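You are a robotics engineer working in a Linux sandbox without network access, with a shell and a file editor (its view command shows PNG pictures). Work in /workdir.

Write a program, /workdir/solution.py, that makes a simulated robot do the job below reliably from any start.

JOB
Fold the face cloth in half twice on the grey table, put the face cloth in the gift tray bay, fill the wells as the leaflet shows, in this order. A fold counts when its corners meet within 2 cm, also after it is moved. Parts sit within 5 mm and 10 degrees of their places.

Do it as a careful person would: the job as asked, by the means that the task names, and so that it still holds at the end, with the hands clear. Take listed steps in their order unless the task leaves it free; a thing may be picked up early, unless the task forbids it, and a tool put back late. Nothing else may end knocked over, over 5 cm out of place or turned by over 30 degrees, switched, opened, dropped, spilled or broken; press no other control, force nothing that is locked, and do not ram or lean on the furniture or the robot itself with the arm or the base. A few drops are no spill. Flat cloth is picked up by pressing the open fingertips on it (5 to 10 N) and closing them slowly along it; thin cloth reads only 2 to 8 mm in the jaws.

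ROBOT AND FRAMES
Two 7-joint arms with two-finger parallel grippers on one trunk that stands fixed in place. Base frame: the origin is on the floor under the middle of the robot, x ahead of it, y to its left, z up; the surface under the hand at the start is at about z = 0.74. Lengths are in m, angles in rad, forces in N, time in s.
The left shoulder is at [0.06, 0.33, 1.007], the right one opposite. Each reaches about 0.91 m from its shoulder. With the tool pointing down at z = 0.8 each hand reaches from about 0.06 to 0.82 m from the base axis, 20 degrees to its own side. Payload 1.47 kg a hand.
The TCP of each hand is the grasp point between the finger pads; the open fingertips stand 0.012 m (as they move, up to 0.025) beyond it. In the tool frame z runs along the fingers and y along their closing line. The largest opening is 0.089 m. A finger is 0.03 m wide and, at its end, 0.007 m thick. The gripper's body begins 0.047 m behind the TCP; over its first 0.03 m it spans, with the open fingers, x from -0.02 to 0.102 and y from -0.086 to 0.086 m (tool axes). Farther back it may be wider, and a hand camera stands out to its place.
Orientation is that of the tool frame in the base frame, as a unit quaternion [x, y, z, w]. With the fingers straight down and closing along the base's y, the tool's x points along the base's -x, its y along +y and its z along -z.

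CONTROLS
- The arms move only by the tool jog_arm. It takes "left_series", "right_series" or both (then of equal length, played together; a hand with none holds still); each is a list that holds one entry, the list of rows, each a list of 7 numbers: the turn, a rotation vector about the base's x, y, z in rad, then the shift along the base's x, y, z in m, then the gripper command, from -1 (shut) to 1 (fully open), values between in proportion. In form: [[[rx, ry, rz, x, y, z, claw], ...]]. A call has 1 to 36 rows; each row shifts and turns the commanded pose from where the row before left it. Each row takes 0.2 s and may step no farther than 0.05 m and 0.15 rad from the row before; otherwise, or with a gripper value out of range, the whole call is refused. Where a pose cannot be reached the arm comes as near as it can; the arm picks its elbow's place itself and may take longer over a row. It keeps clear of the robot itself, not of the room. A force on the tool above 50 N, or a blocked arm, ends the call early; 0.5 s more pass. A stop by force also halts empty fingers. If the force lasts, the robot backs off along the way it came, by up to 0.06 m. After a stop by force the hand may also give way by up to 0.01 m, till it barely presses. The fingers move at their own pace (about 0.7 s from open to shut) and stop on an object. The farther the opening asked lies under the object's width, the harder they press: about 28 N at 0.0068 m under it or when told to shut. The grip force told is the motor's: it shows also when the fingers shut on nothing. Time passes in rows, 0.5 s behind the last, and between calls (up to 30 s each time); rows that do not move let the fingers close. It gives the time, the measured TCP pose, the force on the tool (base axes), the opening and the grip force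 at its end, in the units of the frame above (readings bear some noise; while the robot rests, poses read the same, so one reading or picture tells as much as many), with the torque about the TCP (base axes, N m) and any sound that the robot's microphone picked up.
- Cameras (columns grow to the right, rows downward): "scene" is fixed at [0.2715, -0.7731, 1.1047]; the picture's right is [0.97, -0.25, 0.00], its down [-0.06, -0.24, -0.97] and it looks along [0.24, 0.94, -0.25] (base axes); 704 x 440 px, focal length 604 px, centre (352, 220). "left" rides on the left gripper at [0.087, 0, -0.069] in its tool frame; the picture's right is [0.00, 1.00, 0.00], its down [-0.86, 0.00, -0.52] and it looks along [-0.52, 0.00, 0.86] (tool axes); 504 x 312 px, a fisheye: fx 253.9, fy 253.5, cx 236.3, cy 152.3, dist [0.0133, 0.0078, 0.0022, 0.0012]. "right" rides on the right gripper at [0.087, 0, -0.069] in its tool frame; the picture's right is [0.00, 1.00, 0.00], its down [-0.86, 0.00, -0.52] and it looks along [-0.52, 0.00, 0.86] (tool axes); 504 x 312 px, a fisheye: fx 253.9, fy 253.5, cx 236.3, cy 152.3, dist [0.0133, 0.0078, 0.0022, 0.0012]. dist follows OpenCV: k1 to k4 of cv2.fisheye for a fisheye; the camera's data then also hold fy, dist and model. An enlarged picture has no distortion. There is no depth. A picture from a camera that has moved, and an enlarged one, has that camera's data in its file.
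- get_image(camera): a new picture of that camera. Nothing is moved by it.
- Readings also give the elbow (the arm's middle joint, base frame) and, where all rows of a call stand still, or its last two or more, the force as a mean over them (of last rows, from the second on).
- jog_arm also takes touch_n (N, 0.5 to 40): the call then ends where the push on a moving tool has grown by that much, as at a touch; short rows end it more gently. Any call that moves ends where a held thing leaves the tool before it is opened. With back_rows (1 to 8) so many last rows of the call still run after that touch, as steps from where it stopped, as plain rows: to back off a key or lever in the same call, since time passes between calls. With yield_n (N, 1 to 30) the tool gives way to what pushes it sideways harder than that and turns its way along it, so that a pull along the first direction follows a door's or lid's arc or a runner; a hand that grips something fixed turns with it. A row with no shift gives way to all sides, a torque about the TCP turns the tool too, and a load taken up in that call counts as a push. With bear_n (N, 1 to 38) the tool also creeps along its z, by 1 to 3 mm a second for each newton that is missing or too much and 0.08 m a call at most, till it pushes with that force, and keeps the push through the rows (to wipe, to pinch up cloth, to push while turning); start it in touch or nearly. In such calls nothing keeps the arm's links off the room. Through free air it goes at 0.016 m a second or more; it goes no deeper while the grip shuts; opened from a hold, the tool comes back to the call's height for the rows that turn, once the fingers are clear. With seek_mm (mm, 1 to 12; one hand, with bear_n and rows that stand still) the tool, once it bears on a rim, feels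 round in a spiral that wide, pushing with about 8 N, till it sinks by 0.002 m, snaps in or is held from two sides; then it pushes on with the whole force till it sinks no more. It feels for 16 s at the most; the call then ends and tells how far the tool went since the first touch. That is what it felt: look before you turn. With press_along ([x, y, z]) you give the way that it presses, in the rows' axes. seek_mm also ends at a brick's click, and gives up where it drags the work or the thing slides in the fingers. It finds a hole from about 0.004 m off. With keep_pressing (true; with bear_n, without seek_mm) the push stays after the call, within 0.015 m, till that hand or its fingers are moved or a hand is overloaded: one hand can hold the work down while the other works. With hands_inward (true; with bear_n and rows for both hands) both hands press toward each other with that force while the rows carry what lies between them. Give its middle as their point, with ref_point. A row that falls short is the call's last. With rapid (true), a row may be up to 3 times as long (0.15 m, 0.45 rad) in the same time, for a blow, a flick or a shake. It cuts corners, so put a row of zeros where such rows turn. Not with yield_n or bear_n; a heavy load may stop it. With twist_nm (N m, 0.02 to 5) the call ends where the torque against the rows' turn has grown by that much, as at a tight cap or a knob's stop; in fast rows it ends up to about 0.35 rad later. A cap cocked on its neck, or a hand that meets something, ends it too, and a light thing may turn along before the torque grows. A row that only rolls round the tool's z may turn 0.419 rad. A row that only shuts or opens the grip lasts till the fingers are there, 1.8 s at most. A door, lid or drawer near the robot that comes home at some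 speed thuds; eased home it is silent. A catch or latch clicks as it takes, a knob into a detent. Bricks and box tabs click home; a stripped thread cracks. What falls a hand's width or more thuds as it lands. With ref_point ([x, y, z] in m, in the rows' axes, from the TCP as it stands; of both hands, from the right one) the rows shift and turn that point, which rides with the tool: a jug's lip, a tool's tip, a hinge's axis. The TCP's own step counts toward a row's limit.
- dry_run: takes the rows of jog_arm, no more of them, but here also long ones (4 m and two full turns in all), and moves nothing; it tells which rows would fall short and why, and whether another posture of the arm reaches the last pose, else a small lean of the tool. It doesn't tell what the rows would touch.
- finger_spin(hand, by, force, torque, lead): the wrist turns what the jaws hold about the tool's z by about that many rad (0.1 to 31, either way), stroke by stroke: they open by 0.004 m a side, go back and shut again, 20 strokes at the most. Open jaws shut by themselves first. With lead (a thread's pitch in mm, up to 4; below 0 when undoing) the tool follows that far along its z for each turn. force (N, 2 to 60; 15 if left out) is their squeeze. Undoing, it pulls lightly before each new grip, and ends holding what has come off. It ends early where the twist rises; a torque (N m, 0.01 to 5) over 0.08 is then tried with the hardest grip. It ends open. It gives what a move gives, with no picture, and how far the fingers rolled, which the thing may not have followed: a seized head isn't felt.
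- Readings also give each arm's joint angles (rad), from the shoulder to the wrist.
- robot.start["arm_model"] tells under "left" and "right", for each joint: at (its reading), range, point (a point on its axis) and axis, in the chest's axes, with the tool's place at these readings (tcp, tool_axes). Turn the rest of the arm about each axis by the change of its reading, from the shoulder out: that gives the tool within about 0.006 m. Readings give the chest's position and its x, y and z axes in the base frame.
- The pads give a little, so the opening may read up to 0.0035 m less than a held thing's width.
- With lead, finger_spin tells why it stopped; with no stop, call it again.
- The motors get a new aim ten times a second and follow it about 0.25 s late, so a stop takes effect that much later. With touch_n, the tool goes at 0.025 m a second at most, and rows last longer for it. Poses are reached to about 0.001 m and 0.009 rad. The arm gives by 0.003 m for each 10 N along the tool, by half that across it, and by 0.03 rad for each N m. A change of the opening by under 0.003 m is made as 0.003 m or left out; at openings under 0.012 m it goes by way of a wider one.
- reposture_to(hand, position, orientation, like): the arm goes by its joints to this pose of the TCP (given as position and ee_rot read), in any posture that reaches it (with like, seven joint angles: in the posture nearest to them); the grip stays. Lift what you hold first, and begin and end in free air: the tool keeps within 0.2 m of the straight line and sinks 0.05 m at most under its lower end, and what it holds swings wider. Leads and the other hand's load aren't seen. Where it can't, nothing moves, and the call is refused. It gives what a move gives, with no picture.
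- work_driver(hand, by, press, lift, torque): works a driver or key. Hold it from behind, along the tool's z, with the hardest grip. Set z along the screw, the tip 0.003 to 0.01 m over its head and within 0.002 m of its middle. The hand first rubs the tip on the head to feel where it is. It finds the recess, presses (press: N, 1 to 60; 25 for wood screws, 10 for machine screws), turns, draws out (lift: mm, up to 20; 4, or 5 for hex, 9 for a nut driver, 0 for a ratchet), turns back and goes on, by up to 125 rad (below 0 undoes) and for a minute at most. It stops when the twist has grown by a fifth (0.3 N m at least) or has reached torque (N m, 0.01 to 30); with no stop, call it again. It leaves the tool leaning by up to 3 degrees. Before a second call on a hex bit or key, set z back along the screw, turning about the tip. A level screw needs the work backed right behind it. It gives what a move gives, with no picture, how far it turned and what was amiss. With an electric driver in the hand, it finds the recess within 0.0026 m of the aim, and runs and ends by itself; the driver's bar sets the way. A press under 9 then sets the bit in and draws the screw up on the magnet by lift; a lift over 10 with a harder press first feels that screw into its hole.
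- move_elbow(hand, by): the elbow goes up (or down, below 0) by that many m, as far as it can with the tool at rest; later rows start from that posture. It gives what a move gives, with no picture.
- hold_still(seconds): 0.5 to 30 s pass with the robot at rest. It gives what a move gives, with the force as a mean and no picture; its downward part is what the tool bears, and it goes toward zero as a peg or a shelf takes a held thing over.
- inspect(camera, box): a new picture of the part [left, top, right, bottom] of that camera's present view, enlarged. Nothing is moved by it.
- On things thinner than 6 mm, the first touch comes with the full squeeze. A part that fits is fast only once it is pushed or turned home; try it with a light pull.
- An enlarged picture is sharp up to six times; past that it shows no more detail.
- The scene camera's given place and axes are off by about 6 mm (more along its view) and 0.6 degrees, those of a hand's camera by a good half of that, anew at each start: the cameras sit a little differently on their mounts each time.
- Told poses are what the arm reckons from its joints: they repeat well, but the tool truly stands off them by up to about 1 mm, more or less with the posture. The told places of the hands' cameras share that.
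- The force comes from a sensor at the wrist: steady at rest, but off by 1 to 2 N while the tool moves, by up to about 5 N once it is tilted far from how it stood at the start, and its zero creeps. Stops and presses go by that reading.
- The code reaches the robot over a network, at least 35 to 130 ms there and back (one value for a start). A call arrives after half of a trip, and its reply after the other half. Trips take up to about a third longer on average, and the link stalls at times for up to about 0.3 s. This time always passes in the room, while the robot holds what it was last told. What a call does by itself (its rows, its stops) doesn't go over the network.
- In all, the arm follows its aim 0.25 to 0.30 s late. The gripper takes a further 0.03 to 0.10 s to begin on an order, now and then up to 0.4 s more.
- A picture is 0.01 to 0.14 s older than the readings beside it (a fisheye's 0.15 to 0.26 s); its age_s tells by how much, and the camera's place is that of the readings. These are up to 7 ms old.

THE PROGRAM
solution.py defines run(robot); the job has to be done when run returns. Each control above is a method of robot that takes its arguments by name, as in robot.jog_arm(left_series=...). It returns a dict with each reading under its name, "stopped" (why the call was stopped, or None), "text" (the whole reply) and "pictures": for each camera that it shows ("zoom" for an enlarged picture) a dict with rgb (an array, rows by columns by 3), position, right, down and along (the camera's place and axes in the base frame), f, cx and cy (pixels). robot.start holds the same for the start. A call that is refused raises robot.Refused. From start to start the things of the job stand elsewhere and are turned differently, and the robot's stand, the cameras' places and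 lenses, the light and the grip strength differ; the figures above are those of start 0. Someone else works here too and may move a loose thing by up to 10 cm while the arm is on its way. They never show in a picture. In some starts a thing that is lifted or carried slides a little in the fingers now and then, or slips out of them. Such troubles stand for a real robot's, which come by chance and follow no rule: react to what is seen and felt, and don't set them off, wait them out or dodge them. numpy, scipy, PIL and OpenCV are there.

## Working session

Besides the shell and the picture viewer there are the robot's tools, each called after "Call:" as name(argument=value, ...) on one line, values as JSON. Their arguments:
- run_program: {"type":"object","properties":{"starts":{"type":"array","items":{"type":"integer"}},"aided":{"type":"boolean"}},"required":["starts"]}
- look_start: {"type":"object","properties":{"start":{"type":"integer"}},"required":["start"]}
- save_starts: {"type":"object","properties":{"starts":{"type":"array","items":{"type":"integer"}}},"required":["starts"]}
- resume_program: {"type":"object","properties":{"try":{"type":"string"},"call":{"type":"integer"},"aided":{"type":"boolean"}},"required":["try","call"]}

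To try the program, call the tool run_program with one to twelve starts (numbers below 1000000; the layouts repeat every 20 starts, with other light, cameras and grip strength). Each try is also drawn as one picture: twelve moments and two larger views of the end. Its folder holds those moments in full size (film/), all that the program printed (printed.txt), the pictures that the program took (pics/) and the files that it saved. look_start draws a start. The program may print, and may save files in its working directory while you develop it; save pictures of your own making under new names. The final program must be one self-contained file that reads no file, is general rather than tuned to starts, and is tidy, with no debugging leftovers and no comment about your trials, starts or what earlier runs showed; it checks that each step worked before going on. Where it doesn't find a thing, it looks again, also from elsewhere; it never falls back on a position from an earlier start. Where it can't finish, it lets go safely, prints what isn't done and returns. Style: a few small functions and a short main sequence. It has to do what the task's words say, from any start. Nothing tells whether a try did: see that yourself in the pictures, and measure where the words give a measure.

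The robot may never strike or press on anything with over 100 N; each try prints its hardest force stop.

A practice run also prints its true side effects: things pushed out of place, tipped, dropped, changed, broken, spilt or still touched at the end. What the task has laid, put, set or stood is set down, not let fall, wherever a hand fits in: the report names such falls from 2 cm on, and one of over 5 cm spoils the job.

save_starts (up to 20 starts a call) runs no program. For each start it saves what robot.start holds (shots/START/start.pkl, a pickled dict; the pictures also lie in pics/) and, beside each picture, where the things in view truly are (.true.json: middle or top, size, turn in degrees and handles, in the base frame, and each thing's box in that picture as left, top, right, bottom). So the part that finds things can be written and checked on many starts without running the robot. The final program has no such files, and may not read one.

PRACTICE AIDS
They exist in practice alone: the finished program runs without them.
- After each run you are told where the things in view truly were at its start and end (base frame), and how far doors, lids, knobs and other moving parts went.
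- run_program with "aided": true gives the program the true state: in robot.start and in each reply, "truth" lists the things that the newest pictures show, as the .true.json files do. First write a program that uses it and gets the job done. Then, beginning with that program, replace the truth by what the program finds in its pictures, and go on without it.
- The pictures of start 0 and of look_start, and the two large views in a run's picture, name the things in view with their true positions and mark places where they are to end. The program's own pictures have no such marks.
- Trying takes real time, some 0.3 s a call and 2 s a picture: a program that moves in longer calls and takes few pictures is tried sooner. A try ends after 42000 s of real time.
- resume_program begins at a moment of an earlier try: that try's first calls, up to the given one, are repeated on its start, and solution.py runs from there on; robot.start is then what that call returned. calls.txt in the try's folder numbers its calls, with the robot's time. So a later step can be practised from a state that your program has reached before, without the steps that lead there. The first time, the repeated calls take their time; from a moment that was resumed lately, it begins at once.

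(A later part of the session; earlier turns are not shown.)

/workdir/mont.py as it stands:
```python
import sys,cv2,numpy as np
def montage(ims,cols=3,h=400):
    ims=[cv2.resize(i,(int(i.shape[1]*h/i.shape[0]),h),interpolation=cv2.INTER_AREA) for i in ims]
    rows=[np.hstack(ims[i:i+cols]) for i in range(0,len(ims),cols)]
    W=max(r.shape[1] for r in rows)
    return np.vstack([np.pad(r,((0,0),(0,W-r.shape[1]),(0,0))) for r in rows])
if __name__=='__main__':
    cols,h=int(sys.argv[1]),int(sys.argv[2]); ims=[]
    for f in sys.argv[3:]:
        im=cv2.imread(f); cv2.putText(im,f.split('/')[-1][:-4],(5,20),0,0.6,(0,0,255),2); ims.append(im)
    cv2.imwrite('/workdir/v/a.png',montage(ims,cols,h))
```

Call:
run_program(starts=[3,5,1,8,0,12,4,16,11,19,7,10], aided=true)

```text
start 3: the program ran to its end; ended at 145 s after 88 calls; force stops 0; side effects: none; picture: runs/016_start3/film.png
truly, at the start (base frame, m): face cloth middle [0.61, 0.384, 0.76], its own corners [[0.626, 0.457, 0.743], [0.554, 0.394, 0.743], [0.586, 0.242, 0.743], [0.712, 0.444, 0.744]], 36% lying open; grey table top [0.759, 0.361, 0.74], turned -90.0 degrees; gift tray bay top [0.676, 0.14, 0.744], turned -90.0 degrees; yellow guest soap middle [0.463, 0.241, 0.752], turned -67.0 degrees; orange guest soap middle [0.444, -0.084, 0.752], turned -134.0 degrees; red guest soap middle [0.509, 0.167, 0.752], turned 169.0 degrees; purple guest soap middle [0.524, 0.06, 0.752], turned 170.0 degrees; blue guest soap middle [0.428, 0.052, 0.752], turned -47.0 degrees; green guest soap middle [0.528, 0.244, 0.752], turned -91.0 degrees; bath oil vial middle [0.411, 0.139, 0.774], turned 178.0 degrees; bath oil vial middle [0.436, -0.019, 0.774], turned 98.0 degrees; lip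 balm stick middle [0.4, 0.233, 0.772], turned -170.0 degrees; lip balm stick middle [0.442, 0.181, 0.772], turned -96.0 degrees; lip balm stick middle [0.479, -0.018, 0.772], turned 16.0 degrees; yellow soap strip middle [0.649, -0.186, 0.747], turned -1.0 degrees; purple soap strip middle [0.649, -0.23, 0.747], turned 0.0 degrees
truly, at the end (base frame, m): face cloth middle [0.671, 0.133, 0.757], its own corners [[0.731, 0.204, 0.757], [0.727, 0.212, 0.747], [0.748, 0.173, 0.747], [0.726, 0.203, 0.769]], 27% lying open; grey table top [0.759, 0.361, 0.74], turned -90.0 degrees; gift tray bay top [0.676, 0.14, 0.744], turned -90.0 degrees; yellow guest soap middle [0.463, 0.241, 0.752], turned -67.0 degrees; orange guest soap middle [0.444, -0.084, 0.752], turned -134.0 degrees; red guest soap middle [0.509, 0.167, 0.752], turned 169.0 degrees; purple guest soap middle [0.524, 0.06, 0.752], turned 170.0 degrees; blue guest soap middle [0.428, 0.052, 0.752], turned -47.0 degrees; green guest soap middle [0.528, 0.244, 0.752], turned -91.0 degrees; bath oil vial middle [0.411, 0.139, 0.774], turned 178.0 degrees; bath oil vial middle [0.436, -0.019, 0.774], turned 98.0 degrees; lip balm stick middle [0.469, 0.115, 0.772], turned -170.0 degrees; lip balm stick middle [0.442, 0.181, 0.772], turned -96.0 degrees; lip balm stick middle [0.479, -0.018, 0.772], turned 16.0 degrees; gift tray middle [0.676, 0.063, 0.752], turned -90.0 degrees; gift leaflet middle [0.903, 0.093, 0.873], turned -88.0 degrees

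start 5: the program ran to its end; ended at 135 s after 83 calls; force stops 0; side effects: none; picture: runs/016_start5/film.png
truly, at the start (base frame, m): face cloth middle [0.66, 0.334, 0.76], its own corners [[0.676, 0.407, 0.743], [0.604, 0.344, 0.743], [0.636, 0.193, 0.743], [0.762, 0.394, 0.744]], 36% lying open; grey table top [0.809, 0.311, 0.74], turned -90.0 degrees; gift tray bay top [0.726, 0.091, 0.744], turned -90.0 degrees; yellow guest soap middle [0.448, 0.199, 0.752], turned -61.0 degrees; orange guest soap middle [0.483, 0.058, 0.752], turned 109.0 degrees; red guest soap middle [0.527, 0.186, 0.752], turned 51.0 degrees; purple guest soap middle [0.5, -0.133, 0.752], turned 105.0 degrees; blue guest soap middle [0.58, 0.029, 0.752], turned -26.0 degrees; green guest soap middle [0.569, -0.047, 0.752], turned -19.0 degrees; bath oil vial middle [0.53, 0.118, 0.774], turned -94.0 degrees; bath oil vial middle [0.505, -0.079, 0.774], turned -17.0 degrees; lip balm stick middle [0.487, 0.116, 0.772], turned -113.0 degrees; lip balm stick middle [0.557, -0.124, 0.772], turned 95.0 degrees; lip balm stick middle [0.505, -0.008, 0.772], turned 20.0 degrees; yellow soap strip middle [0.699, -0.236, 0.747], turned -1.0 degrees; gift tray middle [0.726, 0.013, 0.752], turned -90.0 degrees
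truly, at the end (base frame, m): face cloth middle [0.727, 0.09, 0.759], its own corners [[0.78, 0.14, 0.753], [0.784, 0.161, 0.748], [0.782, 0.112, 0.747], [0.781, 0.146, 0.758]], 28% lying open; grey table top [0.809, 0.311, 0.74], turned -90.0 degrees; gift tray bay top [0.726, 0.091, 0.744], turned -90.0 degrees; yellow guest soap middle [0.448, 0.199, 0.752], turned -61.0 degrees; orange guest soap middle [0.483, 0.058, 0.752], turned 109.0 degrees; red guest soap middle [0.527, 0.186, 0.752], turned 51.0 degrees; purple guest soap middle [0.5, -0.133, 0.752], turned 105.0 degrees; blue guest soap middle [0.58, 0.029, 0.752], turned -26.0 degrees; green guest soap middle [0.569, -0.047, 0.752], turned -19.0 degrees; bath oil vial middle [0.53, 0.118, 0.774], turned -94.0 degrees; bath oil vial middle [0.505, -0.079, 0.774], turned -17.0 degrees; lip balm stick middle [0.487, 0.116, 0.772], turned -113.0 degrees; lip balm stick middle [0.557, -0.124, 0.772], turned 95.0 degrees; lip balm stick middle [0.505, -0.008, 0.772], turned 20.0 degrees; gift tray middle [0.726, 0.013, 0.752], turned -90.0 degrees; gift leaflet middle [0.987, 0.08, 0.873], turned -101.0 degrees

start 1: the program crashed; ended at 89 s after 54 calls; force stops 0; side effects: none; picture: runs/016_start1/film.png
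truly, at the start (base frame, m): face cloth middle [0.66, 0.234, 0.76], its own corners [[0.676, 0.307, 0.743], [0.604, 0.244, 0.743], [0.636, 0.093, 0.743], [0.762, 0.294, 0.744]], 36% lying open; grey table top [0.809, 0.211, 0.74], turned -90.0 degrees; gift tray bay top [0.726, -0.009, 0.744], turned -90.0 degrees; yellow guest soap middle [0.579, 0.034, 0.752], turned 156.0 degrees; orange guest soap middle [0.525, -0.276, 0.752], turned 79.0 degrees; red guest soap middle [0.568, 0.101, 0.752], turned -31.0 degrees; purple guest soap middle [0.497, 0.105, 0.752], turned -23.0 degrees; blue guest soap middle [0.516, -0.14, 0.752], turned 87.0 degrees; green guest soap middle [0.54, -0.044, 0.752], turned -143.0 degrees; bath oil vial middle [0.569, -0.222, 0.774], turned 165.0 degrees; bath oil vial middle [0.47, -0.245, 0.774], turned 148.0 degrees; lip balm stick middle [0.568, -0.128, 0.772], turned 81.0 degrees; lip balm stick middle [0.463, -0.183, 0.772], turned -126.0 degrees; lip balm stick middle [0.463, -0.071, 0.772], turned 82.0 degrees; yellow soap strip middle [0.699, -0.336, 0.747], turned -1.0 degrees; purple soap strip middle [0.699, -0.379, 0.747], turned 0.0 degrees
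truly, at the end (base frame, m): face cloth middle [0.571, 0.437, 0.751], its own corners [[0.551, 0.52, 0.743], [0.477, 0.431, 0.744], [0.673, 0.292, 0.746], [0.681, 0.524, 0.746]], 57% lying open; grey table top [0.809, 0.211, 0.74], turned -90.0 degrees; gift tray bay top [0.726, -0.009, 0.744], turned -90.0 degrees; yellow guest soap middle [0.579, 0.034, 0.752], turned 156.0 degrees; orange guest soap middle [0.525, -0.276, 0.752], turned 79.0 degrees; red guest soap middle [0.568, 0.101, 0.752], turned -31.0 degrees; purple guest soap middle [0.497, 0.105, 0.752], turned -23.0 degrees; blue guest soap middle [0.516, -0.14, 0.752], turned 87.0 degrees; green guest soap middle [0.54, -0.044, 0.752], turned -143.0 degrees; bath oil vial middle [0.569, -0.222, 0.774], turned 165.0 degrees; bath oil vial middle [0.47, -0.245, 0.774], turned 148.0 degrees; lip balm stick middle [0.568, -0.128, 0.772], turned 81.0 degrees; lip balm stick middle [0.463, -0.183, 0.772], turned -126.0 degrees; lip balm stick middle [0.463, -0.071, 0.772], turned 82.0 degrees; teal t-shirt middle [0.862, 0.44, 0.775], its own corners (two of the hem, then the upper outer ends) [[0.781, 0.446, 0.742], [0.858, 0.461, 0.742], [0.878, 0.343, 0.741], [0.802, 0.514, 0.743]], the middle of its top edge [0.941, 0.385, 0.741], 17% lying open; orange soap strip middle [0.699, -0.466, 0.747], turned -1.0 degrees
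Traceback (most recent call last):
  File "solution.py", line 57, in run
    P.fold_cloth(scene)
    ~~~~~~~~~~~~^^^^^^^
  File "/workdir/prog.py", line 930, in fold_cloth
    raise Trouble("the first fold")
prog.Trouble: the first fold

start 8: the program ran to its end; ended at 147 s after 91 calls; force stops 0; side effects: none; picture: runs/016_start8/film.png
truly, at the start (base frame, m): face cloth middle [0.61, 0.234, 0.76], its own corners [[0.626, 0.307, 0.743], [0.554, 0.244, 0.743], [0.586, 0.093, 0.743], [0.712, 0.294, 0.744]], 36% lying open; grey table top [0.759, 0.211, 0.74], turned -90.0 degrees; gift tray bay top [0.676, -0.009, 0.744], turned -90.0 degrees; yellow guest soap middle [0.492, 0.019, 0.752], turned 163.0 degrees; orange guest soap middle [0.412, -0.001, 0.752], turned 79.0 degrees; red guest soap middle [0.521, 0.103, 0.752], turned 167.0 degrees; purple guest soap middle [0.441, -0.249, 0.752], turned -121.0 degrees; blue guest soap middle [0.433, -0.171, 0.752], turned -123.0 degrees; green guest soap middle [0.484, -0.107, 0.752], turned 81.0 degrees; bath oil vial middle [0.405, 0.172, 0.774], turned -11.0 degrees; bath oil vial middle [0.512, -0.037, 0.774], turned -44.0 degrees; lip balm stick middle [0.521, -0.229, 0.772], turned -156.0 degrees; lip balm stick middle [0.533, -0.104, 0.772], turned 28.0 degrees; lip balm stick middle [0.427, -0.096, 0.772], turned 53.0 degrees; yellow soap strip middle [0.649, -0.336, 0.747], turned -1.0 degrees; gift tray middle [0.676, -0.087, 0.752], turned -90.0 degrees
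truly, at the end (base frame, m): face cloth middle [0.674, -0.007, 0.76], its own corners [[0.703, 0.041, 0.747], [0.677, 0.029, 0.747], [0.711, 0.019, 0.747], [0.734, 0.048, 0.747]], 25% lying open; grey table top [0.759, 0.211, 0.74], turned -90.0 degrees; gift tray bay top [0.676, -0.009, 0.744], turned -90.0 degrees; yellow guest soap middle [0.492, 0.019, 0.752], turned 163.0 degrees; orange guest soap middle [0.412, -0.001, 0.752], turned 79.0 degrees; red guest soap middle [0.521, 0.103, 0.752], turned 167.0 degrees; purple guest soap middle [0.441, -0.249, 0.752], turned -121.0 degrees; blue guest soap middle [0.433, -0.171, 0.752], turned -123.0 degrees; green guest soap middle [0.484, -0.107, 0.752], turned 81.0 degrees; bath oil vial middle [0.417, 0.064, 0.774], turned -10.0 degrees; bath oil vial middle [0.512, -0.037, 0.774], turned -44.0 degrees; lip balm stick middle [0.521, -0.229, 0.772], turned -156.0 degrees; lip balm stick middle [0.533, -0.104, 0.772], turned 28.0 degrees; lip balm stick middle [0.427, -0.096, 0.772], turned 53.0 degrees; gift tray middle [0.676, -0.087, 0.752], turned -90.0 degrees; orange soap strip middle [0.649, -0.466, 0.747], turned -1.0 degrees

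start 0: the program ran to its end; ended at 142 s after 96 calls; force stops 0; side effects: none; picture: runs/016_start0/film.png
truly, at the start (base frame, m): face cloth middle [0.56, 0.334, 0.76], its own corners [[0.576, 0.407, 0.743], [0.504, 0.344, 0.743], [0.536, 0.193, 0.743], [0.662, 0.394, 0.744]], 36% lying open; grey table top [0.709, 0.311, 0.74], turned -90.0 degrees; gift tray bay top [0.626, 0.091, 0.744], turned -90.0 degrees; yellow guest soap middle [0.447, 0.114, 0.752], turned 146.0 degrees; orange guest soap middle [0.39, 0.038, 0.752], turned 7.0 degrees; red guest soap middle [0.371, 0.165, 0.752], turned -144.0 degrees; purple guest soap middle [0.429, -0.128, 0.752], turned -21.0 degrees; blue guest soap middle [0.405, -0.046, 0.752], turned -168.0 degrees; green guest soap middle [0.49, -0.047, 0.752], turned 87.0 degrees; bath oil vial middle [0.432, 0.182, 0.774], turned 108.0 degrees; bath oil vial middle [0.367, -0.132, 0.774], turned -144.0 degrees; lip balm stick middle [0.492, 0.181, 0.772], turned 75.0 degrees; lip balm stick middle [0.473, 0.042, 0.772], turned -123.0 degrees; lip balm stick middle [0.347, -0.022, 0.772], turned 83.0 degrees; gift tray middle [0.626, 0.013, 0.752], turned -90.0 degrees; yellow soap strip middle [0.599, -0.236, 0.747], turned -1.0 degrees
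truly, at the end (base frame, m): face cloth middle [0.624, 0.083, 0.757], its own corners [[0.677, 0.147, 0.76], [0.675, 0.17, 0.748], [0.701, 0.148, 0.749], [0.678, 0.144, 0.772]], 29% lying open; grey table top [0.709, 0.311, 0.74], turned -90.0 degrees; gift tray bay top [0.626, 0.091, 0.744], turned -90.0 degrees; yellow guest soap middle [0.447, 0.114, 0.752], turned 146.0 degrees; orange guest soap middle [0.39, 0.038, 0.752], turned 7.0 degrees; red guest soap middle [0.371, 0.165, 0.752], turned -144.0 degrees; purple guest soap middle [0.429, -0.128, 0.752], turned -21.0 degrees; blue guest soap middle [0.405, -0.046, 0.752], turned -168.0 degrees; green guest soap middle [0.49, -0.047, 0.752], turned 87.0 degrees; bath oil vial middle [0.365, 0.097, 0.774], turned 108.0 degrees; bath oil vial middle [0.367, -0.132, 0.774], turned -144.0 degrees; lip balm stick middle [0.48, 0.164, 0.772], turned 75.0 degrees; lip balm stick middle [0.473, 0.042, 0.772], turned -123.0 degrees; lip balm stick middle [0.347, -0.022, 0.772], turned 83.0 degrees; gift tray middle [0.626, 0.013, 0.752], turned -90.0 degrees; red soap strip middle [0.599, -0.454, 0.747], turned 1.0 degrees

start 12: the program crashed; ended at 106 s after 62 calls; force stops 0; side effects: face cloth on the floor; picture: runs/016_start12/film.png
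truly, at the start (base frame, m): face cloth middle [0.56, 0.234, 0.76], its own corners [[0.576, 0.307, 0.743], [0.504, 0.244, 0.743], [0.536, 0.093, 0.743], [0.662, 0.294, 0.744]], 36% lying open; grey table top [0.709, 0.211, 0.74], turned -90.0 degrees; gift tray bay top [0.626, -0.009, 0.744], turned -90.0 degrees; yellow guest soap middle [0.473, 0.093, 0.752], turned 48.0 degrees; orange guest soap middle [0.435, -0.038, 0.752], turned 85.0 degrees; red guest soap middle [0.399, 0.079, 0.752], turned 90.0 degrees; purple guest soap middle [0.446, 0.02, 0.752], turned 174.0 degrees; blue guest soap middle [0.392, -0.149, 0.752], turned -87.0 degrees; green guest soap middle [0.478, -0.152, 0.752], turned 115.0 degrees; bath oil vial middle [0.363, -0.008, 0.774], turned 147.0 degrees; bath oil vial middle [0.445, -0.232, 0.774], turned -108.0 degrees; lip balm stick middle [0.351, 0.077, 0.772], turned -33.0 degrees; lip balm stick middle [0.378, -0.235, 0.772], turned -155.0 degrees; lip balm stick middle [0.362, -0.101, 0.772], turned 166.0 degrees; gift tray middle [0.626, -0.087, 0.752], turned -90.0 degrees; yellow soap strip middle [0.599, -0.336, 0.747], turned -1.0 degrees
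truly, at the end (base frame, m): face cloth middle [0.347, 0.682, 0.666], its own corners [[0.333, 0.761, 0.537], [0.337, 0.659, 0.528], [0.337, 0.515, 0.745], [0.485, 0.72, 0.702]], 31% lying open; grey table top [0.709, 0.211, 0.74], turned -90.0 degrees; gift tray bay top [0.626, -0.009, 0.744], turned -90.0 degrees; yellow guest soap middle [0.473, 0.093, 0.752], turned 48.0 degrees; orange guest soap middle [0.435, -0.038, 0.752], turned 85.0 degrees; red guest soap middle [0.399, 0.079, 0.752], turned 90.0 degrees; purple guest soap middle [0.446, 0.02, 0.752], turned 174.0 degrees; blue guest soap middle [0.392, -0.149, 0.752], turned -87.0 degrees; green guest soap middle [0.478, -0.152, 0.752], turned 115.0 degrees; bath oil vial middle [0.363, -0.008, 0.774], turned 147.0 degrees; bath oil vial middle [0.445, -0.232, 0.774], turned -108.0 degrees; lip balm stick middle [0.481, -0.083, 0.772], turned -34.0 degrees; lip balm stick middle [0.378, -0.235, 0.772], turned -155.0 degrees; lip balm stick middle [0.362, -0.101, 0.772], turned 166.0 degrees; orange soap strip middle [0.599, -0.467, 0.747], turned -1.0 degrees; green soap strip middle [0.599, -0.423, 0.747], turned 1.0 degrees
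Traceback (most recent call last):
  File "solution.py", line 57, in run
    P.fold_cloth(scene)
    ~~~~~~~~~~~~^^^^^^^
  File "/workdir/prog.py", line 930, in fold_cloth
    raise Trouble("the first fold")
prog.Trouble: the first fold

start 4: the program crashed; ended at 167 s after 118 calls; force stops 0; side effects: none; picture: runs/016_start4/film.png
truly, at the start (base frame, m): face cloth middle [0.51, 0.184, 0.76], its own corners [[0.526, 0.257, 0.743], [0.454, 0.194, 0.743], [0.486, 0.043, 0.743], [0.612, 0.244, 0.744]], 36% lying open; grey table top [0.659, 0.161, 0.74], turned -90.0 degrees; gift tray bay top [0.576, -0.059, 0.744], turned -90.0 degrees; yellow guest soap middle [0.304, 0.12, 0.752], turned 173.0 degrees; orange guest soap middle [0.34, -0.091, 0.752], turned 80.0 degrees; red guest soap middle [0.394, -0.003, 0.752], turned 126.0 degrees; purple guest soap middle [0.425, -0.269, 0.752], turned 109.0 degrees; blue guest soap middle [0.35, -0.251, 0.752], turned -59.0 degrees; green guest soap middle [0.406, -0.13, 0.752], turned -99.0 degrees; bath oil vial middle [0.4, -0.071, 0.774], turned -99.0 degrees; bath oil vial middle [0.326, -0.311, 0.774], turned 28.0 degrees; lip balm stick middle [0.397, -0.183, 0.772], turned 25.0 degrees; lip balm stick middle [0.355, -0.148, 0.772], turned -122.0 degrees; lip balm stick middle [0.45, -0.201, 0.772], turned -94.0 degrees; gift tray middle [0.576, -0.137, 0.752], turned -90.0 degrees; yellow soap strip middle [0.549, -0.386, 0.747], turned -1.0 degrees
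truly, at the end (base frame, m): face cloth middle [0.555, 0.204, 0.752], its own corners [[0.514, 0.292, 0.743], [0.458, 0.206, 0.768], [0.604, 0.086, 0.744], [0.662, 0.32, 0.745]], 59% lying open; grey table top [0.659, 0.161, 0.74], turned -90.0 degrees; gift tray bay top [0.576, -0.059, 0.744], turned -90.0 degrees; yellow guest soap middle [0.304, 0.12, 0.752], turned 173.0 degrees; orange guest soap middle [0.34, -0.091, 0.752], turned 80.0 degrees; red guest soap middle [0.394, -0.003, 0.752], turned 126.0 degrees; purple guest soap middle [0.425, -0.269, 0.752], turned 109.0 degrees; blue guest soap middle [0.35, -0.251, 0.752], turned -59.0 degrees; green guest soap middle [0.406, -0.13, 0.752], turned -99.0 degrees; bath oil vial middle [0.4, -0.071, 0.774], turned -99.0 degrees; bath oil vial middle [0.326, -0.311, 0.774], turned 28.0 degrees; lip balm stick middle [0.397, -0.183, 0.772], turned 25.0 degrees; lip balm stick middle [0.355, -0.148, 0.772], turned -122.0 degrees; lip balm stick middle [0.45, -0.201, 0.772], turned -94.0 degrees; gift leaflet middle [0.798, -0.098, 0.873], turned -89.0 degrees; teal t-shirt middle [0.712, 0.39, 0.775], its own corners (two of the hem, then the upper outer ends) [[0.631, 0.396, 0.742], [0.708, 0.411, 0.742], [0.728, 0.293, 0.741], [0.652, 0.464, 0.743]], the middle of its top edge [0.791, 0.335, 0.741], 17% lying open
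Traceback (most recent call last):
  File "solution.py", line 57, in run
    P.fold_cloth(scene)
    ~~~~~~~~~~~~^^^^^^^
  File "/workdir/prog.py", line 930, in fold_cloth
    raise Trouble("the first fold")
prog.Trouble: the first fold

start 16: the program ran to its end; ended at 129 s after 83 calls; force stops 0; side effects: none; picture: runs/016_start16/film.png
truly, at the start (base frame, m): face cloth middle [0.51, 0.334, 0.76], its own corners [[0.526, 0.407, 0.743], [0.454, 0.344, 0.743], [0.486, 0.193, 0.743], [0.612, 0.394, 0.744]], 36% lying open; grey table top [0.659, 0.311, 0.74], turned -90.0 degrees; gift tray bay top [0.576, 0.091, 0.744], turned -90.0 degrees; yellow guest soap middle [0.423, 0.162, 0.752], turned -26.0 degrees; orange guest soap middle [0.419, 0.073, 0.752], turned 154.0 degrees; red guest soap middle [0.346, 0.123, 0.752], turned 100.0 degrees; purple guest soap middle [0.43, -0.136, 0.752], turned 94.0 degrees; blue guest soap middle [0.327, -0.055, 0.752], turned -40.0 degrees; green guest soap middle [0.329, -0.128, 0.752], turned -83.0 degrees; bath oil vial middle [0.3, 0.176, 0.774], turned -123.0 degrees; bath oil vial middle [0.441, -0.059, 0.774], turned -50.0 degrees; lip balm stick middle [0.385, -0.019, 0.772], turned 168.0 degrees; lip balm stick middle [0.363, 0.037, 0.772], turned -24.0 degrees; lip balm stick middle [0.313, 0.002, 0.772], turned -119.0 degrees; yellow soap strip middle [0.549, -0.236, 0.747], turned -1.0 degrees; purple soap strip middle [0.549, -0.28, 0.747], turned 0.0 degrees
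truly, at the end (base frame, m): face cloth middle [0.577, 0.089, 0.76], its own corners [[0.608, 0.144, 0.747], [0.599, 0.138, 0.747], [0.614, 0.115, 0.747], [0.633, 0.146, 0.747]], 26% lying open; grey table top [0.659, 0.311, 0.74], turned -90.0 degrees; gift tray bay top [0.576, 0.091, 0.744], turned -90.0 degrees; yellow guest soap middle [0.423, 0.162, 0.752], turned -26.0 degrees; orange guest soap middle [0.419, 0.073, 0.752], turned 154.0 degrees; red guest soap middle [0.346, 0.123, 0.752], turned 100.0 degrees; purple guest soap middle [0.43, -0.136, 0.752], turned 94.0 degrees; blue guest soap middle [0.327, -0.055, 0.752], turned -40.0 degrees; green guest soap middle [0.329, -0.128, 0.752], turned -83.0 degrees; bath oil vial middle [0.3, 0.176, 0.774], turned -123.0 degrees; bath oil vial middle [0.441, -0.059, 0.774], turned -50.0 degrees; lip balm stick middle [0.385, -0.019, 0.772], turned 168.0 degrees; lip balm stick middle [0.363, 0.037, 0.772], turned -24.0 degrees; lip balm stick middle [0.313, 0.002, 0.772], turned -119.0 degrees; gift tray middle [0.576, 0.013, 0.752], turned -90.0 degrees; red soap strip middle [0.549, -0.454, 0.747], turned 1.0 degrees

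start 11: the program ran to its end; ended at 137 s after 86 calls; force stops 0; side effects: none; picture: runs/016_start11/film.png
truly, at the start (base frame, m): face cloth middle [0.56, 0.234, 0.76], its own corners [[0.576, 0.307, 0.743], [0.504, 0.244, 0.743], [0.536, 0.093, 0.743], [0.662, 0.294, 0.744]], 36% lying open; grey table top [0.709, 0.211, 0.74], turned -90.0 degrees; gift tray bay top [0.626, -0.009, 0.744], turned -90.0 degrees; yellow guest soap middle [0.476, -0.032, 0.752], turned 1.0 degrees; orange guest soap middle [0.385, 0.022, 0.752], turned 155.0 degrees; red guest soap middle [0.362, 0.19, 0.752], turned -159.0 degrees; purple guest soap middle [0.472, 0.07, 0.752], turned 50.0 degrees; blue guest soap middle [0.411, -0.241, 0.752], turned -146.0 degrees; green guest soap middle [0.41, -0.069, 0.752], turned -4.0 degrees; bath oil vial middle [0.474, -0.231, 0.774], turned -50.0 degrees; bath oil vial middle [0.38, -0.131, 0.774], turned 3.0 degrees; lip balm stick middle [0.484, -0.185, 0.772], turned 3.0 degrees; lip balm stick middle [0.369, -0.178, 0.772], turned 106.0 degrees; lip balm stick middle [0.411, -0.175, 0.772], turned 35.0 degrees; yellow soap strip middle [0.599, -0.336, 0.747], turned -1.0 degrees; purple soap strip middle [0.599, -0.38, 0.747], turned 0.0 degrees
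truly, at the end (base frame, m): face cloth middle [0.622, -0.02, 0.757], its own corners [[0.688, 0.057, 0.747], [0.679, 0.032, 0.768], [0.674, 0.051, 0.765], [0.681, 0.06, 0.753]], 27% lying open; grey table top [0.709, 0.211, 0.74], turned -90.0 degrees; gift tray bay top [0.626, -0.009, 0.744], turned -90.0 degrees; yellow guest soap middle [0.476, -0.032, 0.752], turned 1.0 degrees; orange guest soap middle [0.385, 0.022, 0.752], turned 155.0 degrees; red guest soap middle [0.471, -0.099, 0.752], turned -158.0 degrees; purple guest soap middle [0.472, 0.07, 0.752], turned 50.0 degrees; blue guest soap middle [0.411, -0.241, 0.752], turned -146.0 degrees; green guest soap middle [0.41, -0.069, 0.752], turned -4.0 degrees; bath oil vial middle [0.474, -0.231, 0.774], turned -50.0 degrees; bath oil vial middle [0.38, -0.131, 0.774], turned 3.0 degrees; lip balm stick middle [0.484, -0.185, 0.772], turned 3.0 degrees; lip balm stick middle [0.369, -0.178, 0.772], turned 106.0 degrees; lip balm stick middle [0.411, -0.175, 0.772], turned 35.0 degrees; gift tray middle [0.626, -0.087, 0.752], turned -90.0 degrees; orange soap strip middle [0.599, -0.467, 0.747], turned -1.0 degrees

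start 19: the program ran to its end; ended at 156 s after 97 calls; force stops 0; side effects: none; picture: runs/016_start19/film.png
truly, at the start (base frame, m): face cloth middle [0.56, 0.334, 0.76], its own corners [[0.576, 0.407, 0.743], [0.504, 0.344, 0.743], [0.536, 0.192, 0.743], [0.662, 0.394, 0.744]], 36% lying open; grey table top [0.709, 0.311, 0.74], turned -90.0 degrees; gift tray bay top [0.626, 0.09, 0.744], turned -90.0 degrees; yellow guest soap middle [0.464, 0.094, 0.752], turned 76.0 degrees; orange guest soap middle [0.403, 0.067, 0.752], turned 85.0 degrees; red guest soap middle [0.362, 0.191, 0.752], turned -151.0 degrees; purple guest soap middle [0.487, -0.084, 0.752], turned 104.0 degrees; blue guest soap middle [0.343, -0.005, 0.752], turned 61.0 degrees; green guest soap middle [0.427, -0.013, 0.752], turned 97.0 degrees; bath oil vial middle [0.379, 0.122, 0.774], turned 147.0 degrees; bath oil vial middle [0.364, -0.104, 0.774], turned 82.0 degrees; lip balm stick middle [0.451, 0.15, 0.772], turned -87.0 degrees; lip balm stick middle [0.476, 0.302, 0.772], turned -79.0 degrees; lip balm stick middle [0.458, 0.202, 0.772], turned -67.0 degrees; gift tray middle [0.626, 0.013, 0.752], turned -90.0 degrees; yellow soap strip middle [0.599, -0.236, 0.747], turned -1.0 degrees
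truly, at the end (base frame, m): face cloth middle [0.631, 0.086, 0.76], its own corners [[0.658, 0.123, 0.747], [0.679, 0.071, 0.797], [0.684, 0.152, 0.747], [0.677, 0.139, 0.747]], 24% lying open; grey table top [0.709, 0.311, 0.74], turned -90.0 degrees; gift tray bay top [0.626, 0.09, 0.744], turned -90.0 degrees; yellow guest soap middle [0.464, 0.094, 0.752], turned 76.0 degrees; orange guest soap middle [0.403, 0.067, 0.752], turned 85.0 degrees; red guest soap middle [0.362, 0.191, 0.752], turned -151.0 degrees; purple guest soap middle [0.487, -0.084, 0.752], turned 104.0 degrees; blue guest soap middle [0.343, -0.005, 0.752], turned 61.0 degrees; green guest soap middle [0.427, -0.013, 0.752], turned 97.0 degrees; bath oil vial middle [0.379, 0.122, 0.774], turned 147.0 degrees; bath oil vial middle [0.364, -0.104, 0.774], turned 82.0 degrees; lip balm stick middle [0.451, 0.15, 0.772], turned -87.0 degrees; lip balm stick middle [0.42, -0.078, 0.772], turned -79.0 degrees; lip balm stick middle [0.479, 0.032, 0.772], turned -67.0 degrees; gift tray middle [0.626, 0.013, 0.752], turned -90.0 degrees; red soap strip middle [0.599, -0.454, 0.747], turned 1.0 degrees

start 7: the program ran to its end; ended at 117 s after 78 calls; force stops 0; side effects: none; picture: runs/016_start7/film.png
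truly, at the start (base frame, m): face cloth middle [0.56, 0.284, 0.76], its own corners [[0.576, 0.357, 0.743], [0.504, 0.294, 0.743], [0.536, 0.143, 0.743], [0.662, 0.344, 0.744]], 36% lying open; grey table top [0.709, 0.261, 0.74], turned -90.0 degrees; gift tray bay top [0.626, 0.041, 0.744], turned -90.0 degrees; yellow guest soap middle [0.475, 0.143, 0.752], turned -92.0 degrees; orange guest soap middle [0.374, -0.003, 0.752], turned -148.0 degrees; red guest soap middle [0.407, 0.144, 0.752], turned 48.0 degrees; purple guest soap middle [0.473, -0.158, 0.752], turned 107.0 degrees; blue guest soap middle [0.41, -0.125, 0.752], turned 88.0 degrees; green guest soap middle [0.479, 0.007, 0.752], turned 90.0 degrees; bath oil vial middle [0.424, 0.071, 0.774], turned -85.0 degrees; bath oil vial middle [0.365, -0.183, 0.774], turned 40.0 degrees; lip balm stick middle [0.459, -0.042, 0.772], turned 154.0 degrees; lip balm stick middle [0.43, 0.016, 0.772], turned -109.0 degrees; lip balm stick middle [0.4, -0.076, 0.772], turned 54.0 degrees; yellow soap strip middle [0.599, -0.286, 0.747], turned -1.0 degrees; purple soap strip middle [0.599, -0.33, 0.747], turned 0.0 degrees
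truly, at the end (base frame, m): face cloth middle [0.625, 0.023, 0.757], its own corners [[0.694, 0.1, 0.749], [0.684, 0.075, 0.766], [0.681, 0.09, 0.764], [0.698, 0.08, 0.759]], 27% lying open; grey table top [0.709, 0.261, 0.74], turned -90.0 degrees; gift tray bay top [0.626, 0.041, 0.744], turned -90.0 degrees; yellow guest soap middle [0.475, 0.143, 0.752], turned -92.0 degrees; orange guest soap middle [0.374, -0.003, 0.752], turned -148.0 degrees; red guest soap middle [0.407, 0.144, 0.752], turned 48.0 degrees; purple guest soap middle [0.473, -0.158, 0.752], turned 107.0 degrees; blue guest soap middle [0.41, -0.125, 0.752], turned 88.0 degrees; green guest soap middle [0.479, 0.007, 0.752], turned 90.0 degrees; bath oil vial middle [0.424, 0.071, 0.774], turned -85.0 degrees; bath oil vial middle [0.365, -0.183, 0.774], turned 40.0 degrees; lip balm stick middle [0.459, -0.042, 0.772], turned 154.0 degrees; lip balm stick middle [0.43, 0.016, 0.772], turned -109.0 degrees; lip balm stick middle [0.4, -0.076, 0.772], turned 54.0 degrees; gift tray middle [0.626, -0.037, 0.752], turned -90.0 degrees; blue soap strip middle [0.599, -0.46, 0.747], turned 0.0 degrees

start 10: the program ran to its end; ended at 157 s after 97 calls; force stops 0; side effects: none; picture: runs/016_start10/film.png
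truly, at the start (base frame, m): face cloth middle [0.51, 0.234, 0.76], its own corners [[0.526, 0.307, 0.743], [0.454, 0.244, 0.743], [0.486, 0.093, 0.743], [0.612, 0.294, 0.744]], 36% lying open; grey table top [0.659, 0.211, 0.74], turned -90.0 degrees; gift tray bay top [0.576, -0.009, 0.744], turned -90.0 degrees; yellow guest soap middle [0.422, 0.025, 0.752], turned 76.0 degrees; orange guest soap middle [0.343, 0.006, 0.752], turned -145.0 degrees; red guest soap middle [0.357, 0.084, 0.752], turned 97.0 degrees; purple guest soap middle [0.422, -0.217, 0.752], turned -167.0 degrees; blue guest soap middle [0.359, -0.186, 0.752], turned 91.0 degrees; green guest soap middle [0.365, -0.107, 0.752], turned 85.0 degrees; bath oil vial middle [0.442, 0.105, 0.774], turned 73.0 degrees; bath oil vial middle [0.405, -0.052, 0.774], turned -52.0 degrees; lip balm stick middle [0.307, 0.151, 0.772], turned 24.0 degrees; lip balm stick middle [0.305, -0.262, 0.772], turned 177.0 degrees; lip balm stick middle [0.303, -0.137, 0.772], turned -89.0 degrees; yellow soap strip middle [0.549, -0.336, 0.747], turned -1.0 degrees; gift tray middle [0.576, -0.087, 0.752], turned -90.0 degrees
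truly, at the end (base frame, m): face cloth middle [0.58, -0.009, 0.763], its own corners [[0.642, 0.024, 0.747], [0.627, -0.021, 0.794], [0.643, 0.047, 0.76], [0.639, 0.018, 0.752]], 24% lying open; grey table top [0.659, 0.211, 0.74], turned -90.0 degrees; gift tray bay top [0.576, -0.009, 0.744], turned -90.0 degrees; yellow guest soap middle [0.422, 0.025, 0.752], turned 76.0 degrees; orange guest soap middle [0.343, 0.006, 0.752], turned -145.0 degrees; red guest soap middle [0.357, 0.084, 0.752], turned 97.0 degrees; purple guest soap middle [0.422, -0.217, 0.752], turned -167.0 degrees; blue guest soap middle [0.359, -0.186, 0.752], turned 91.0 degrees; green guest soap middle [0.365, -0.107, 0.752], turned 85.0 degrees; bath oil vial middle [0.318, -0.055, 0.774], turned 73.0 degrees; bath oil vial middle [0.405, -0.052, 0.774], turned -52.0 degrees; lip balm stick middle [0.431, -0.103, 0.772], turned 24.0 degrees; lip balm stick middle [0.305, -0.262, 0.772], turned 177.0 degrees; lip balm stick middle [0.303, -0.137, 0.772], turned -89.0 degrees; gift tray middle [0.576, -0.087, 0.752], turned -90.0 degrees; orange soap strip middle [0.549, -0.467, 0.747], turned -1.0 degrees
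```

```bash
cd /workdir; for s in 3 5 8 0 16 11 19 7 10; do echo "=== $s"; cat runs/016_start$s/log.txt | grep -v "can_take\|take_corners\|-> True\|as_patch" | cut -c1-170; done; for s in 1 12 4; do echo "=== $s"; cat runs/016_start$s/log.txt | cut -c1-150; done
```

```text
=== 3
variant ('C', 0.05, 0, 'S', 0.05)
   !! 14 right hand out of reach, approached as far as the arm can: row 5 (row 5: the arm is stretched; short by 0.003 m and 0.035 rad)
   pic 61 left -225,260,5 -216,-16,3 -219,-13,9 -227,259,15 open 0.50 top 20
   mv 67 t114.7 l w10.0 tip[-283  123    8] | -225,242,5 -212,7,3 -215,10,9 -227,241,15 open 0.43 top 39 
   mv 69 t116.6 l w8.8 tip[-286  121  157] | at -221,123: -10,8,33 8,-3,34 10,-22,49 -7,18,43 SPREAD 43/43 open 0.10 top 178 
   mv 71 t119.9 l w8.8 tip[-263   63   19] | at -193,167: -11,15,11 3,9,4 17,-38,3 -10,14,20 SPREAD 59/61 open 0.26 top 43 
   pic 74 left at -193,164: -10,15,10 3,10,4 16,-37,3 -10,14,20 SPREAD 58/59 open 0.28 top 33
reposture 2.5 s [0.452, -1.002, -0.628, 2.525, -0.648, 1.103, 0.314] [-0.71, -0.106, 0.513, 2.098, 0.056, 1.136, -0.283]
   mv 80 t133.1 l w10.5 tip[-260   49   13] | at -192,149: -10,14,10 4,11,4 18,-36,3 -10,11,20 SPREAD 57/57 open 0.26 top 37 
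   mv 82 t137.8 l w10.0 tip[ -86 -101  157] | at -31,-92: 1,14,41 -1,-3,18 5,-33,43 -4,22,46 SPREAD 55/55 open 0.10 top 175 
   mv 84 t141.2 l w9.5 tip[ -84 -269   23] | at -26,-156: -3,5,18 -6,13,7 15,-25,7 -8,5,29 SPREAD 43/43 open 0.25 top 45 
   pic 87 left at -26,-163: -2,6,17 -6,14,7 15,-25,7 -7,5,29 SPREAD 44/44 open 0.27 top 42
bay off [-4. -7.]
=== 5
variant ('C', 0.05, 0, 'D', 0)
   !! 14 right hand out of reach, approached as far as the arm can: row 5 (row 5: the arm is stretched; short by 0.01 m and 0.175 rad)
   pic 53 left -233,258,4 -216,-19,3 -221,-19,10 -231,253,14 open 0.51 top 22
   mv 59 t96.6 l w11.2 tip[-288  120    7] | -232,240,3 -216,-7,3 -222,-3,9 -230,235,14 open 0.44 top 37 
   mv 61 t98.5 l w10.9 tip[-291  118  158] | at -232,119: 0,9,37 0,-11,12 7,-18,32 -5,20,42 SPREAD 39/43 open 0.11 top 172 
   mv 63 t101.9 l w10.9 tip[-265   59   19] | at -207,177: -1,2,13 -8,20,3 15,-24,6 -5,1,25 SPREAD 49/49 open 0.26 top 39 
   pic 66 left at -206,174: -1,2,13 -9,21,3 14,-23,6 -6,2,24 SPREAD 49/49 open 0.29 top 33
reposture 4.6 s [0.597, -0.859, -0.641, 2.47, -0.627, 1.025, 0.368] [-1.511, 0.88, 1.672, 1.847, -0.841, 1.375, -0.358]
   mv 72 t119.2 l w18.0 tip[-243  136   12] | at -226,144: -4,-1,5 1,14,3 12,-11,3 -7,0,8 SPREAD 27/27 open 0.20 top 46 
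   mv 74 t124.4 l w17.7 tip[ -98 -227  137] | at -81,-224: -6,-1,127 0,18,112 13,-17,122 -7,2,132 SPREAD 37/38 open 0.13 top 170 
   mv 76 t126.7 l w17.7 tip[ -63 -195   31] | at -46,-190: -6,-1,22 1,17,7 13,-17,16 -6,2,26 SPREAD 36/37 open 0.20 top 65 
   mv 78 t128.5 l w17.7 tip[ -62 -195   20] | at -43,-190: -8,-2,11 4,17,7 12,-16,7 -7,2,14 SPREAD 33/33 open 0.20 top 55 STOP
   pic 82 left at -27,-171: -2,0,13 2,21,8 0,-28,7 -1,6,18 SPREAD 49/49 open 0.28 top 46
bay off [-1.  6.]
=== 8
variant ('C', 0.04, 0, 'D', 0)
   pic 61 left -226,255,4 -211,-22,3 -207,-21,7 -223,249,9 open 0.51 top 23
   mv 67 t110.8 l w7.6 tip[-275  114    7] | -226,243,4 -216,-11,3 -212,-9,7 -223,237,9 open 0.45 top 32 
   mv 69 t112.7 l w7.2 tip[-278  116  158] | at -246,118: -5,14,13 -16,-12,7 13,-27,27 9,23,30 SPREAD 50/50 open 0.11 top 177 
   mv 71 t115.9 l w7.2 tip[-263   56   19] | at -229,180: -5,14,8 -23,-10,3 16,-12,3 11,7,15 SPREAD 39/39 open 0.26 top 43 
   pic 74 left at -230,178: -4,14,8 -23,-9,3 17,-12,3 12,8,15 SPREAD 40/40 open 0.27 top 32
reposture 3.8 s [0.621, -0.96, -0.421, 2.587, -0.527, 1.079, 0.447] [-1.836, 0.515, 1.937, 2.182, -0.482, 1.11, -0.29]
   mv 80 t130.4 l w18.8 tip[-253  131   12] | at -248,148: -6,8,2 -24,-3,5 16,-10,2 14,6,6 SPREAD 40/40 open 0.18 top 49 
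   mv 82 t136.0 l w18.4 tip[ -99 -234  140] | at -94,-220: -7,7,123 -22,4,132 13,-17,117 14,4,124 SPREAD 40/43 open 0.14 top 174 
   mv 84 t138.9 l w18.1 tip[ -64 -201   31] | at -59,-188: -6,7,14 -21,4,24 13,-17,9 15,4,16 SPREAD 39/42 open 0.17 top 67 
   mv 86 t140.5 l w18.1 tip[ -62 -201   21] | at -56,-187: -7,6,6 -22,4,12 13,-13,7 14,4,7 SPREAD 38/39 open 0.17 top 61 STOP
   pic 90 left at -53,-177: -3,7,7 -29,-5,7 5,-15,7 28,14,7 SPREAD 60/60 open 0.25 top 42
bay off [5. 6.]
=== 0
variant ('C', 0.045, 0.025, 'S', 0.06)
   pic 69 left -232,256,4 -212,-19,3 -216,-18,9 -232,253,16 open 0.50 top 22
   mv 75 t114.1 l w7.9 tip[-261  118    8] | -226,238,4 -205,-1,3 -208,1,10 -226,235,16 open 0.44 top 29 
   mv 77 t115.9 l w6.7 tip[-265  116  158] | at -222,124: -5,5,34 -3,-6,12 12,-24,41 -6,23,47 SPREAD 50/50 open 0.11 top 175 
   mv 79 t119.2 l w6.7 tip[-263   57   18] | at -220,171: -5,5,25 -4,7,4 11,-11,3 0,-2,36 SPREAD 23/35 open 0.23 top 48 
   pic 82 left at -220,171: -5,6,24 -5,6,3 11,-11,3 0,-1,35 SPREAD 23/35 open 0.25 top 37
reposture 1.9 s [0.281, -1.178, -0.393, 2.67, -0.457, 1.194, 0.246] [-0.274, -0.363, 0.162, 2.358, 0.061, 1.145, -0.145]
   mv 88 t130.8 l w10.8 tip[-283   54   12] | at -219,156: -4,2,21 -9,16,3 13,-14,4 1,-6,30 SPREAD 37/37 open 0.22 top 42 
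   mv 90 t135.4 l w10.3 tip[ -84 -101  157] | at -34,-91: -5,7,46 -10,-5,17 16,-22,30 -1,21,60 SPREAD 46/55 open 0.11 top 181 
   mv 92 t138.0 l w10.3 tip[ -82 -267   23] | at -27,-154: -6,-5,20 -8,17,8 19,-5,9 -5,-8,32 SPREAD 34/34 open 0.26 top 51 
   pic 95 left at -26,-159: -6,-5,20 -8,18,8 18,-4,9 -5,-8,32 SPREAD 34/35 open 0.29 top 40
bay off [-4. -3.]
=== 16
variant ('C', 0.05, 0.04, 'D', 0)
   pic 53 left -231,266,3 -214,-10,3 -216,-5,9 -237,263,9 open 0.51 top 21
   mv 59 t95.0 l w9.2 tip[-247  129    8] | -211,239,3 -193,23,3 -195,27,9 -215,237,9 open 0.45 top 27 
   mv 61 t96.9 l w8.7 tip[-251  129  159] | at -207,141: 1,20,40 -4,-9,36 5,-37,56 -2,25,57 SPREAD 62/62 open 0.12 top 177 
   mv 63 t100.3 l w8.7 tip[-265   69   18] | at -216,170: -2,14,8 -10,12,3 6,-23,3 5,-1,18 SPREAD 38/38 open 0.26 top 37 
   pic 66 left at -219,173: -2,13,8 -10,11,3 8,-23,3 5,-1,18 SPREAD 38/38 open 0.27 top 36
reposture 2.7 s [0.26, -1.393, -0.358, 2.721, -0.482, 1.372, 0.271] [0.145, -0.44, -0.44, 2.407, -0.197, 1.143, -1.182]
   mv 72 t113.4 l w18.5 tip[-265  140   12] | at -250,152: -3,10,4 -11,10,2 7,-18,2 8,-2,3 SPREAD 33/33 open 0.18 top 50 
   mv 74 t118.5 l w17.9 tip[-101 -236  138] | at -91,-225: -8,10,120 -13,7,118 13,-19,120 9,2,122 SPREAD 36/36 open 0.13 top 173 
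   mv 76 t120.5 l w17.9 tip[ -65 -200   30] | at -56,-189: -8,10,11 -13,7,10 13,-19,11 9,2,13 SPREAD 36/36 open 0.17 top 65 
   mv 78 t122.1 l w17.9 tip[ -64 -201   19] | at -53,-187: -8,10,7 -14,6,6 12,-19,6 9,2,7 SPREAD 36/36 open 0.17 top 57 STOP
   pic 82 left at -46,-175: -5,8,7 -14,2,7 1,-21,7 20,10,7 SPREAD 36/36 open 0.26 top 45
bay off [5. 0.]
=== 11
variant ('A', 0.046, 0, 'S', 0.05)
   pic 61 left -229,256,3 -202,-20,3 -207,-16,10 -226,256,8 open 0.50 top 21
   mv 67 t110.4 l w8.4 tip[-263   -2    6] | -224,240,3 -209,-30,3 -209,-28,9 -221,240,8 open 0.47 top 24 
   mv 69 t113.2 l w8.0 tip[-282  172   24] | -224,240,3 -226,147,27 -221,154,32 -220,240,8 open 0.26 top 54 
   pic 72 left -221,243,3 -225,154,40 -223,244,22 -217,243,8 open 0.26 top 50
reposture 1.9 s [0.264, -1.079, -0.141, 2.695, -0.216, 1.093, 0.211] [-0.131, -0.377, 0.138, 2.377, 0.052, 1.093, 0.037]
   mv 78 t124.7 l w9.6 tip[-272  112   14] | -221,233,3 -219,139,35 -226,231,23 -218,233,8 open 0.24 top 48 
   mv 80 t129.7 l w8.8 tip[-87 -98 157] | at -28,-84: 5,-30,13 -1,19,65 -5,15,41 1,-3,21 SPREAD 49/71 open 0.10 top 176 
   mv 82 t132.4 l w8.8 tip[ -83 -267   24] | at -28,-149: 7,7,7 -2,-18,28 -7,1,25 0,10,13 SPREAD 28/33 open 0.26 top 43 
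   pic 85 left at -28,-161: 7,7,7 -2,-18,28 -7,1,25 0,10,13 SPREAD 28/33 open 0.27 top 39
bay off [ -7. -10.]
=== 19
variant ('A', 0.046, 0, 'D', 0)
   pic 69 left -228,263,3 -212,-14,3 -213,-8,10 -225,259,15 open 0.50 top 21
   mv 75 t124.7 l w9.1 tip[-273    6    6] | -226,245,3 -223,-26,3 -215,-22,11 -224,242,15 open 0.47 top 23 
   mv 77 t127.3 l w8.8 tip[-284  195   24] | at -224,208: -2,38,4 -6,-42,27 6,-31,35 0,34,15 SPREAD 80/83 open 0.24 top 52 
   pic 80 left at -224,233: -1,18,3 -6,-57,46 7,24,22 2,15,14 SPREAD 82/86 open 0.26 top 49
reposture 2.4 s [0.01, -1.052, -0.267, 2.669, -0.248, 1.075, 0.033] [-0.237, -0.131, -0.218, 2.162, -0.03, 1.107, -1.197]
   mv 86 t140.8 l w17.7 tip[-261  213   13] | at -246,212: -6,10,2 5,-36,56 2,17,7 -2,8,5 SPREAD 53/72 open 0.18 top 71 
   mv 88 t146.0 l w17.2 tip[-101 -235  136] | at -88,-238: -6,9,117 3,-36,179 4,17,122 -1,10,121 SPREAD 53/77 open 0.12 top 194 
   mv 90 t148.1 l w17.2 tip[ -64 -200   30] | at -51,-203: -5,9,11 3,-36,74 3,16,16 -1,10,15 SPREAD 52/77 open 0.17 top 88 
   mv 92 t149.6 l w17.2 tip[ -64 -201   22] | at -49,-203: -5,10,6 2,-36,65 3,16,12 0,10,10 SPREAD 52/75 open 0.18 top 79 STOP
   pic 96 left at -34,-190: -17,2,7 4,-50,57 9,31,7 2,18,7 SPREAD 81/95 open 0.24 top 57
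bay off [7. 1.]
=== 7
variant ('A', 0.046, 0.03, 'S', 0.06)
   pic 53 left -219,254,3 -225,-21,3 -227,-19,10 -218,250,14 open 0.50 top 20
   mv 59 t90.4 l w8.4 tip[-251    0    6] | -210,235,4 -224,-20,3 -226,-14,22 -209,232,14 open 0.48 top 32 
   mv 61 t93.3 l w8.4 tip[-252  179   24] | at -218,197: 9,37,4 -10,-40,24 -7,-30,39 10,34,14 SPREAD 79/81 open 0.26 top 53 
   pic 64 left at -213,232: 5,2,3 -4,-10,23 -6,8,23 6,-2,15 SPREAD 18/25 open 0.27 top 40
reposture 2.0 s [0.12, -1.098, -0.188, 2.693, -0.216, 1.11, 0.115] [-0.302, -0.342, 0.152, 2.34, 0.061, 1.14, -0.208]
   mv 70 t105.2 l w14.4 tip[-278  119   12] | at -213,214: 5,3,3 -5,-9,23 -7,9,23 6,-1,15 SPREAD 18/25 open 0.24 top 41 
   mv 72 t110.2 l w12.7 tip[ -87 -100  156] | at -24,-90: 2,-29,18 -2,14,75 -3,10,52 5,3,52 SPREAD 43/71 open 0.11 top 180 
   mv 74 t112.8 l w12.7 tip[ -84 -269   24] | at -20,-168: 4,14,9 -6,-12,26 -8,3,24 9,-7,19 SPREAD 27/32 open 0.25 top 48 
   pic 77 left at -20,-175: 5,14,9 -5,-11,26 -8,4,24 9,-6,19 SPREAD 26/31 open 0.27 top 40
bay off [  1. -14.]
=== 10
variant ('A', 0.046, 0.03, 'W', 0)
   pic 69 left -225,263,4 -211,-13,3 -211,-11,10 -238,251,8 open 0.50 top 30
   mv 75 t124.8 l w8.0 tip[-241    9    6] | -215,245,4 -211,-9,3 -213,-3,30 -228,234,8 open 0.48 top 37 
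   mv 77 t127.6 l w8.0 tip[-252  188   25] | at -222,206: 7,39,4 -1,-36,24 0,-29,47 -6,28,8 SPREAD 75/80 open 0.26 top 68 
   pic 80 left at -222,234: 7,21,4 -2,-54,32 0,22,38 -7,9,8 SPREAD 76/80 open 0.26 top 52
reposture 2.2 s [0.089, -1.307, -0.045, 2.763, -0.079, 1.251, 0.08] [-0.328, -0.379, 0.101, 2.4, 0.047, 1.107, -0.202]
   mv 86 t140.5 l w18.6 tip[-242  195   13] | at -221,214: 11,12,3 -5,-24,50 -8,10,23 2,0,5 SPREAD 39/61 open 0.18 top 68 
   mv 88 t146.2 l w17.5 tip[ -54 -262  136] | at -28,-251: 10,0,108 -10,-17,172 -6,20,130 4,-2,122 SPREAD 37/69 open 0.15 top 189 
   mv 90 t148.3 l w17.5 tip[ -52 -212   30] | at -26,-200: 9,3,7 -9,-18,67 -6,18,26 5,-3,16 SPREAD 36/66 open 0.17 top 84 
   mv 92 t149.8 l w17.5 tip[ -51 -213   25] | at -28,-200: 9,4,7 -7,-18,61 -5,17,24 5,-3,13 SPREAD 35/60 open 0.18 top 79 STOP
   pic 96 left at -21,-194: 4,7,7 -11,-38,54 5,30,20 1,1,12 SPREAD 69/77 open 0.24 top 69
bay off [6. 0.]
=== 1
variant ('C', 0.04, 0, 'S', 0.05)
   !! 14 right hand out of reach, approached as far as the arm can: row 6 (row 6: the arm is stretched; short by 0.004 m and 0.07 rad)
24 t=35.7 can_take  -> False
40 t=62.6 can_take  -> False
   !! 45 left hand out of reach, approached as far as the arm can: row 11 (row 11: the arm is stretched; short by 0.009 m and 0.052 rad)
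=== 12
variant ('C', 0.045, 0.025, 'W', 0)
32 t=50.2 can_take  -> False
=== 4
variant ('C', 0.035, 0.01, 'S', 0.06)
88 t=111.2 can_take  -> False
112 t=150.4 can_take  -> False
```

```bash
cd /workdir && ls runs/016_start{7,11,0,3}/sc_* | xargs -n1 basename | tr '\n' ' '; python3 mont.py 4 340 $(ls runs/016_start7/sc_* | head -8) $(ls runs/016_start11/sc_* | head -4) $(ls runs/016_start0/sc_* | sed -n '1p;3p;4p;5p')
```

```text
sc_070.jpg sc_075.jpg sc_077.jpg sc_079.jpg sc_083.jpg sc_088.jpg sc_090.jpg sc_092.jpg sc_096.jpg sc_062.jpg sc_067.jpg sc_069.jpg sc_073.jpg sc_078.jpg sc_080.jpg sc_082.jpg sc_086.jpg sc_062.jpg sc_067.jpg sc_069.jpg sc_071.jpg sc_075.jpg sc_080.jpg sc_082.jpg sc_084.jpg sc_088.jpg sc_054.jpg sc_059.jpg sc_061.jpg sc_065.jpg sc_070.jpg sc_072.jpg sc_074.jpg sc_078.jpg 
```

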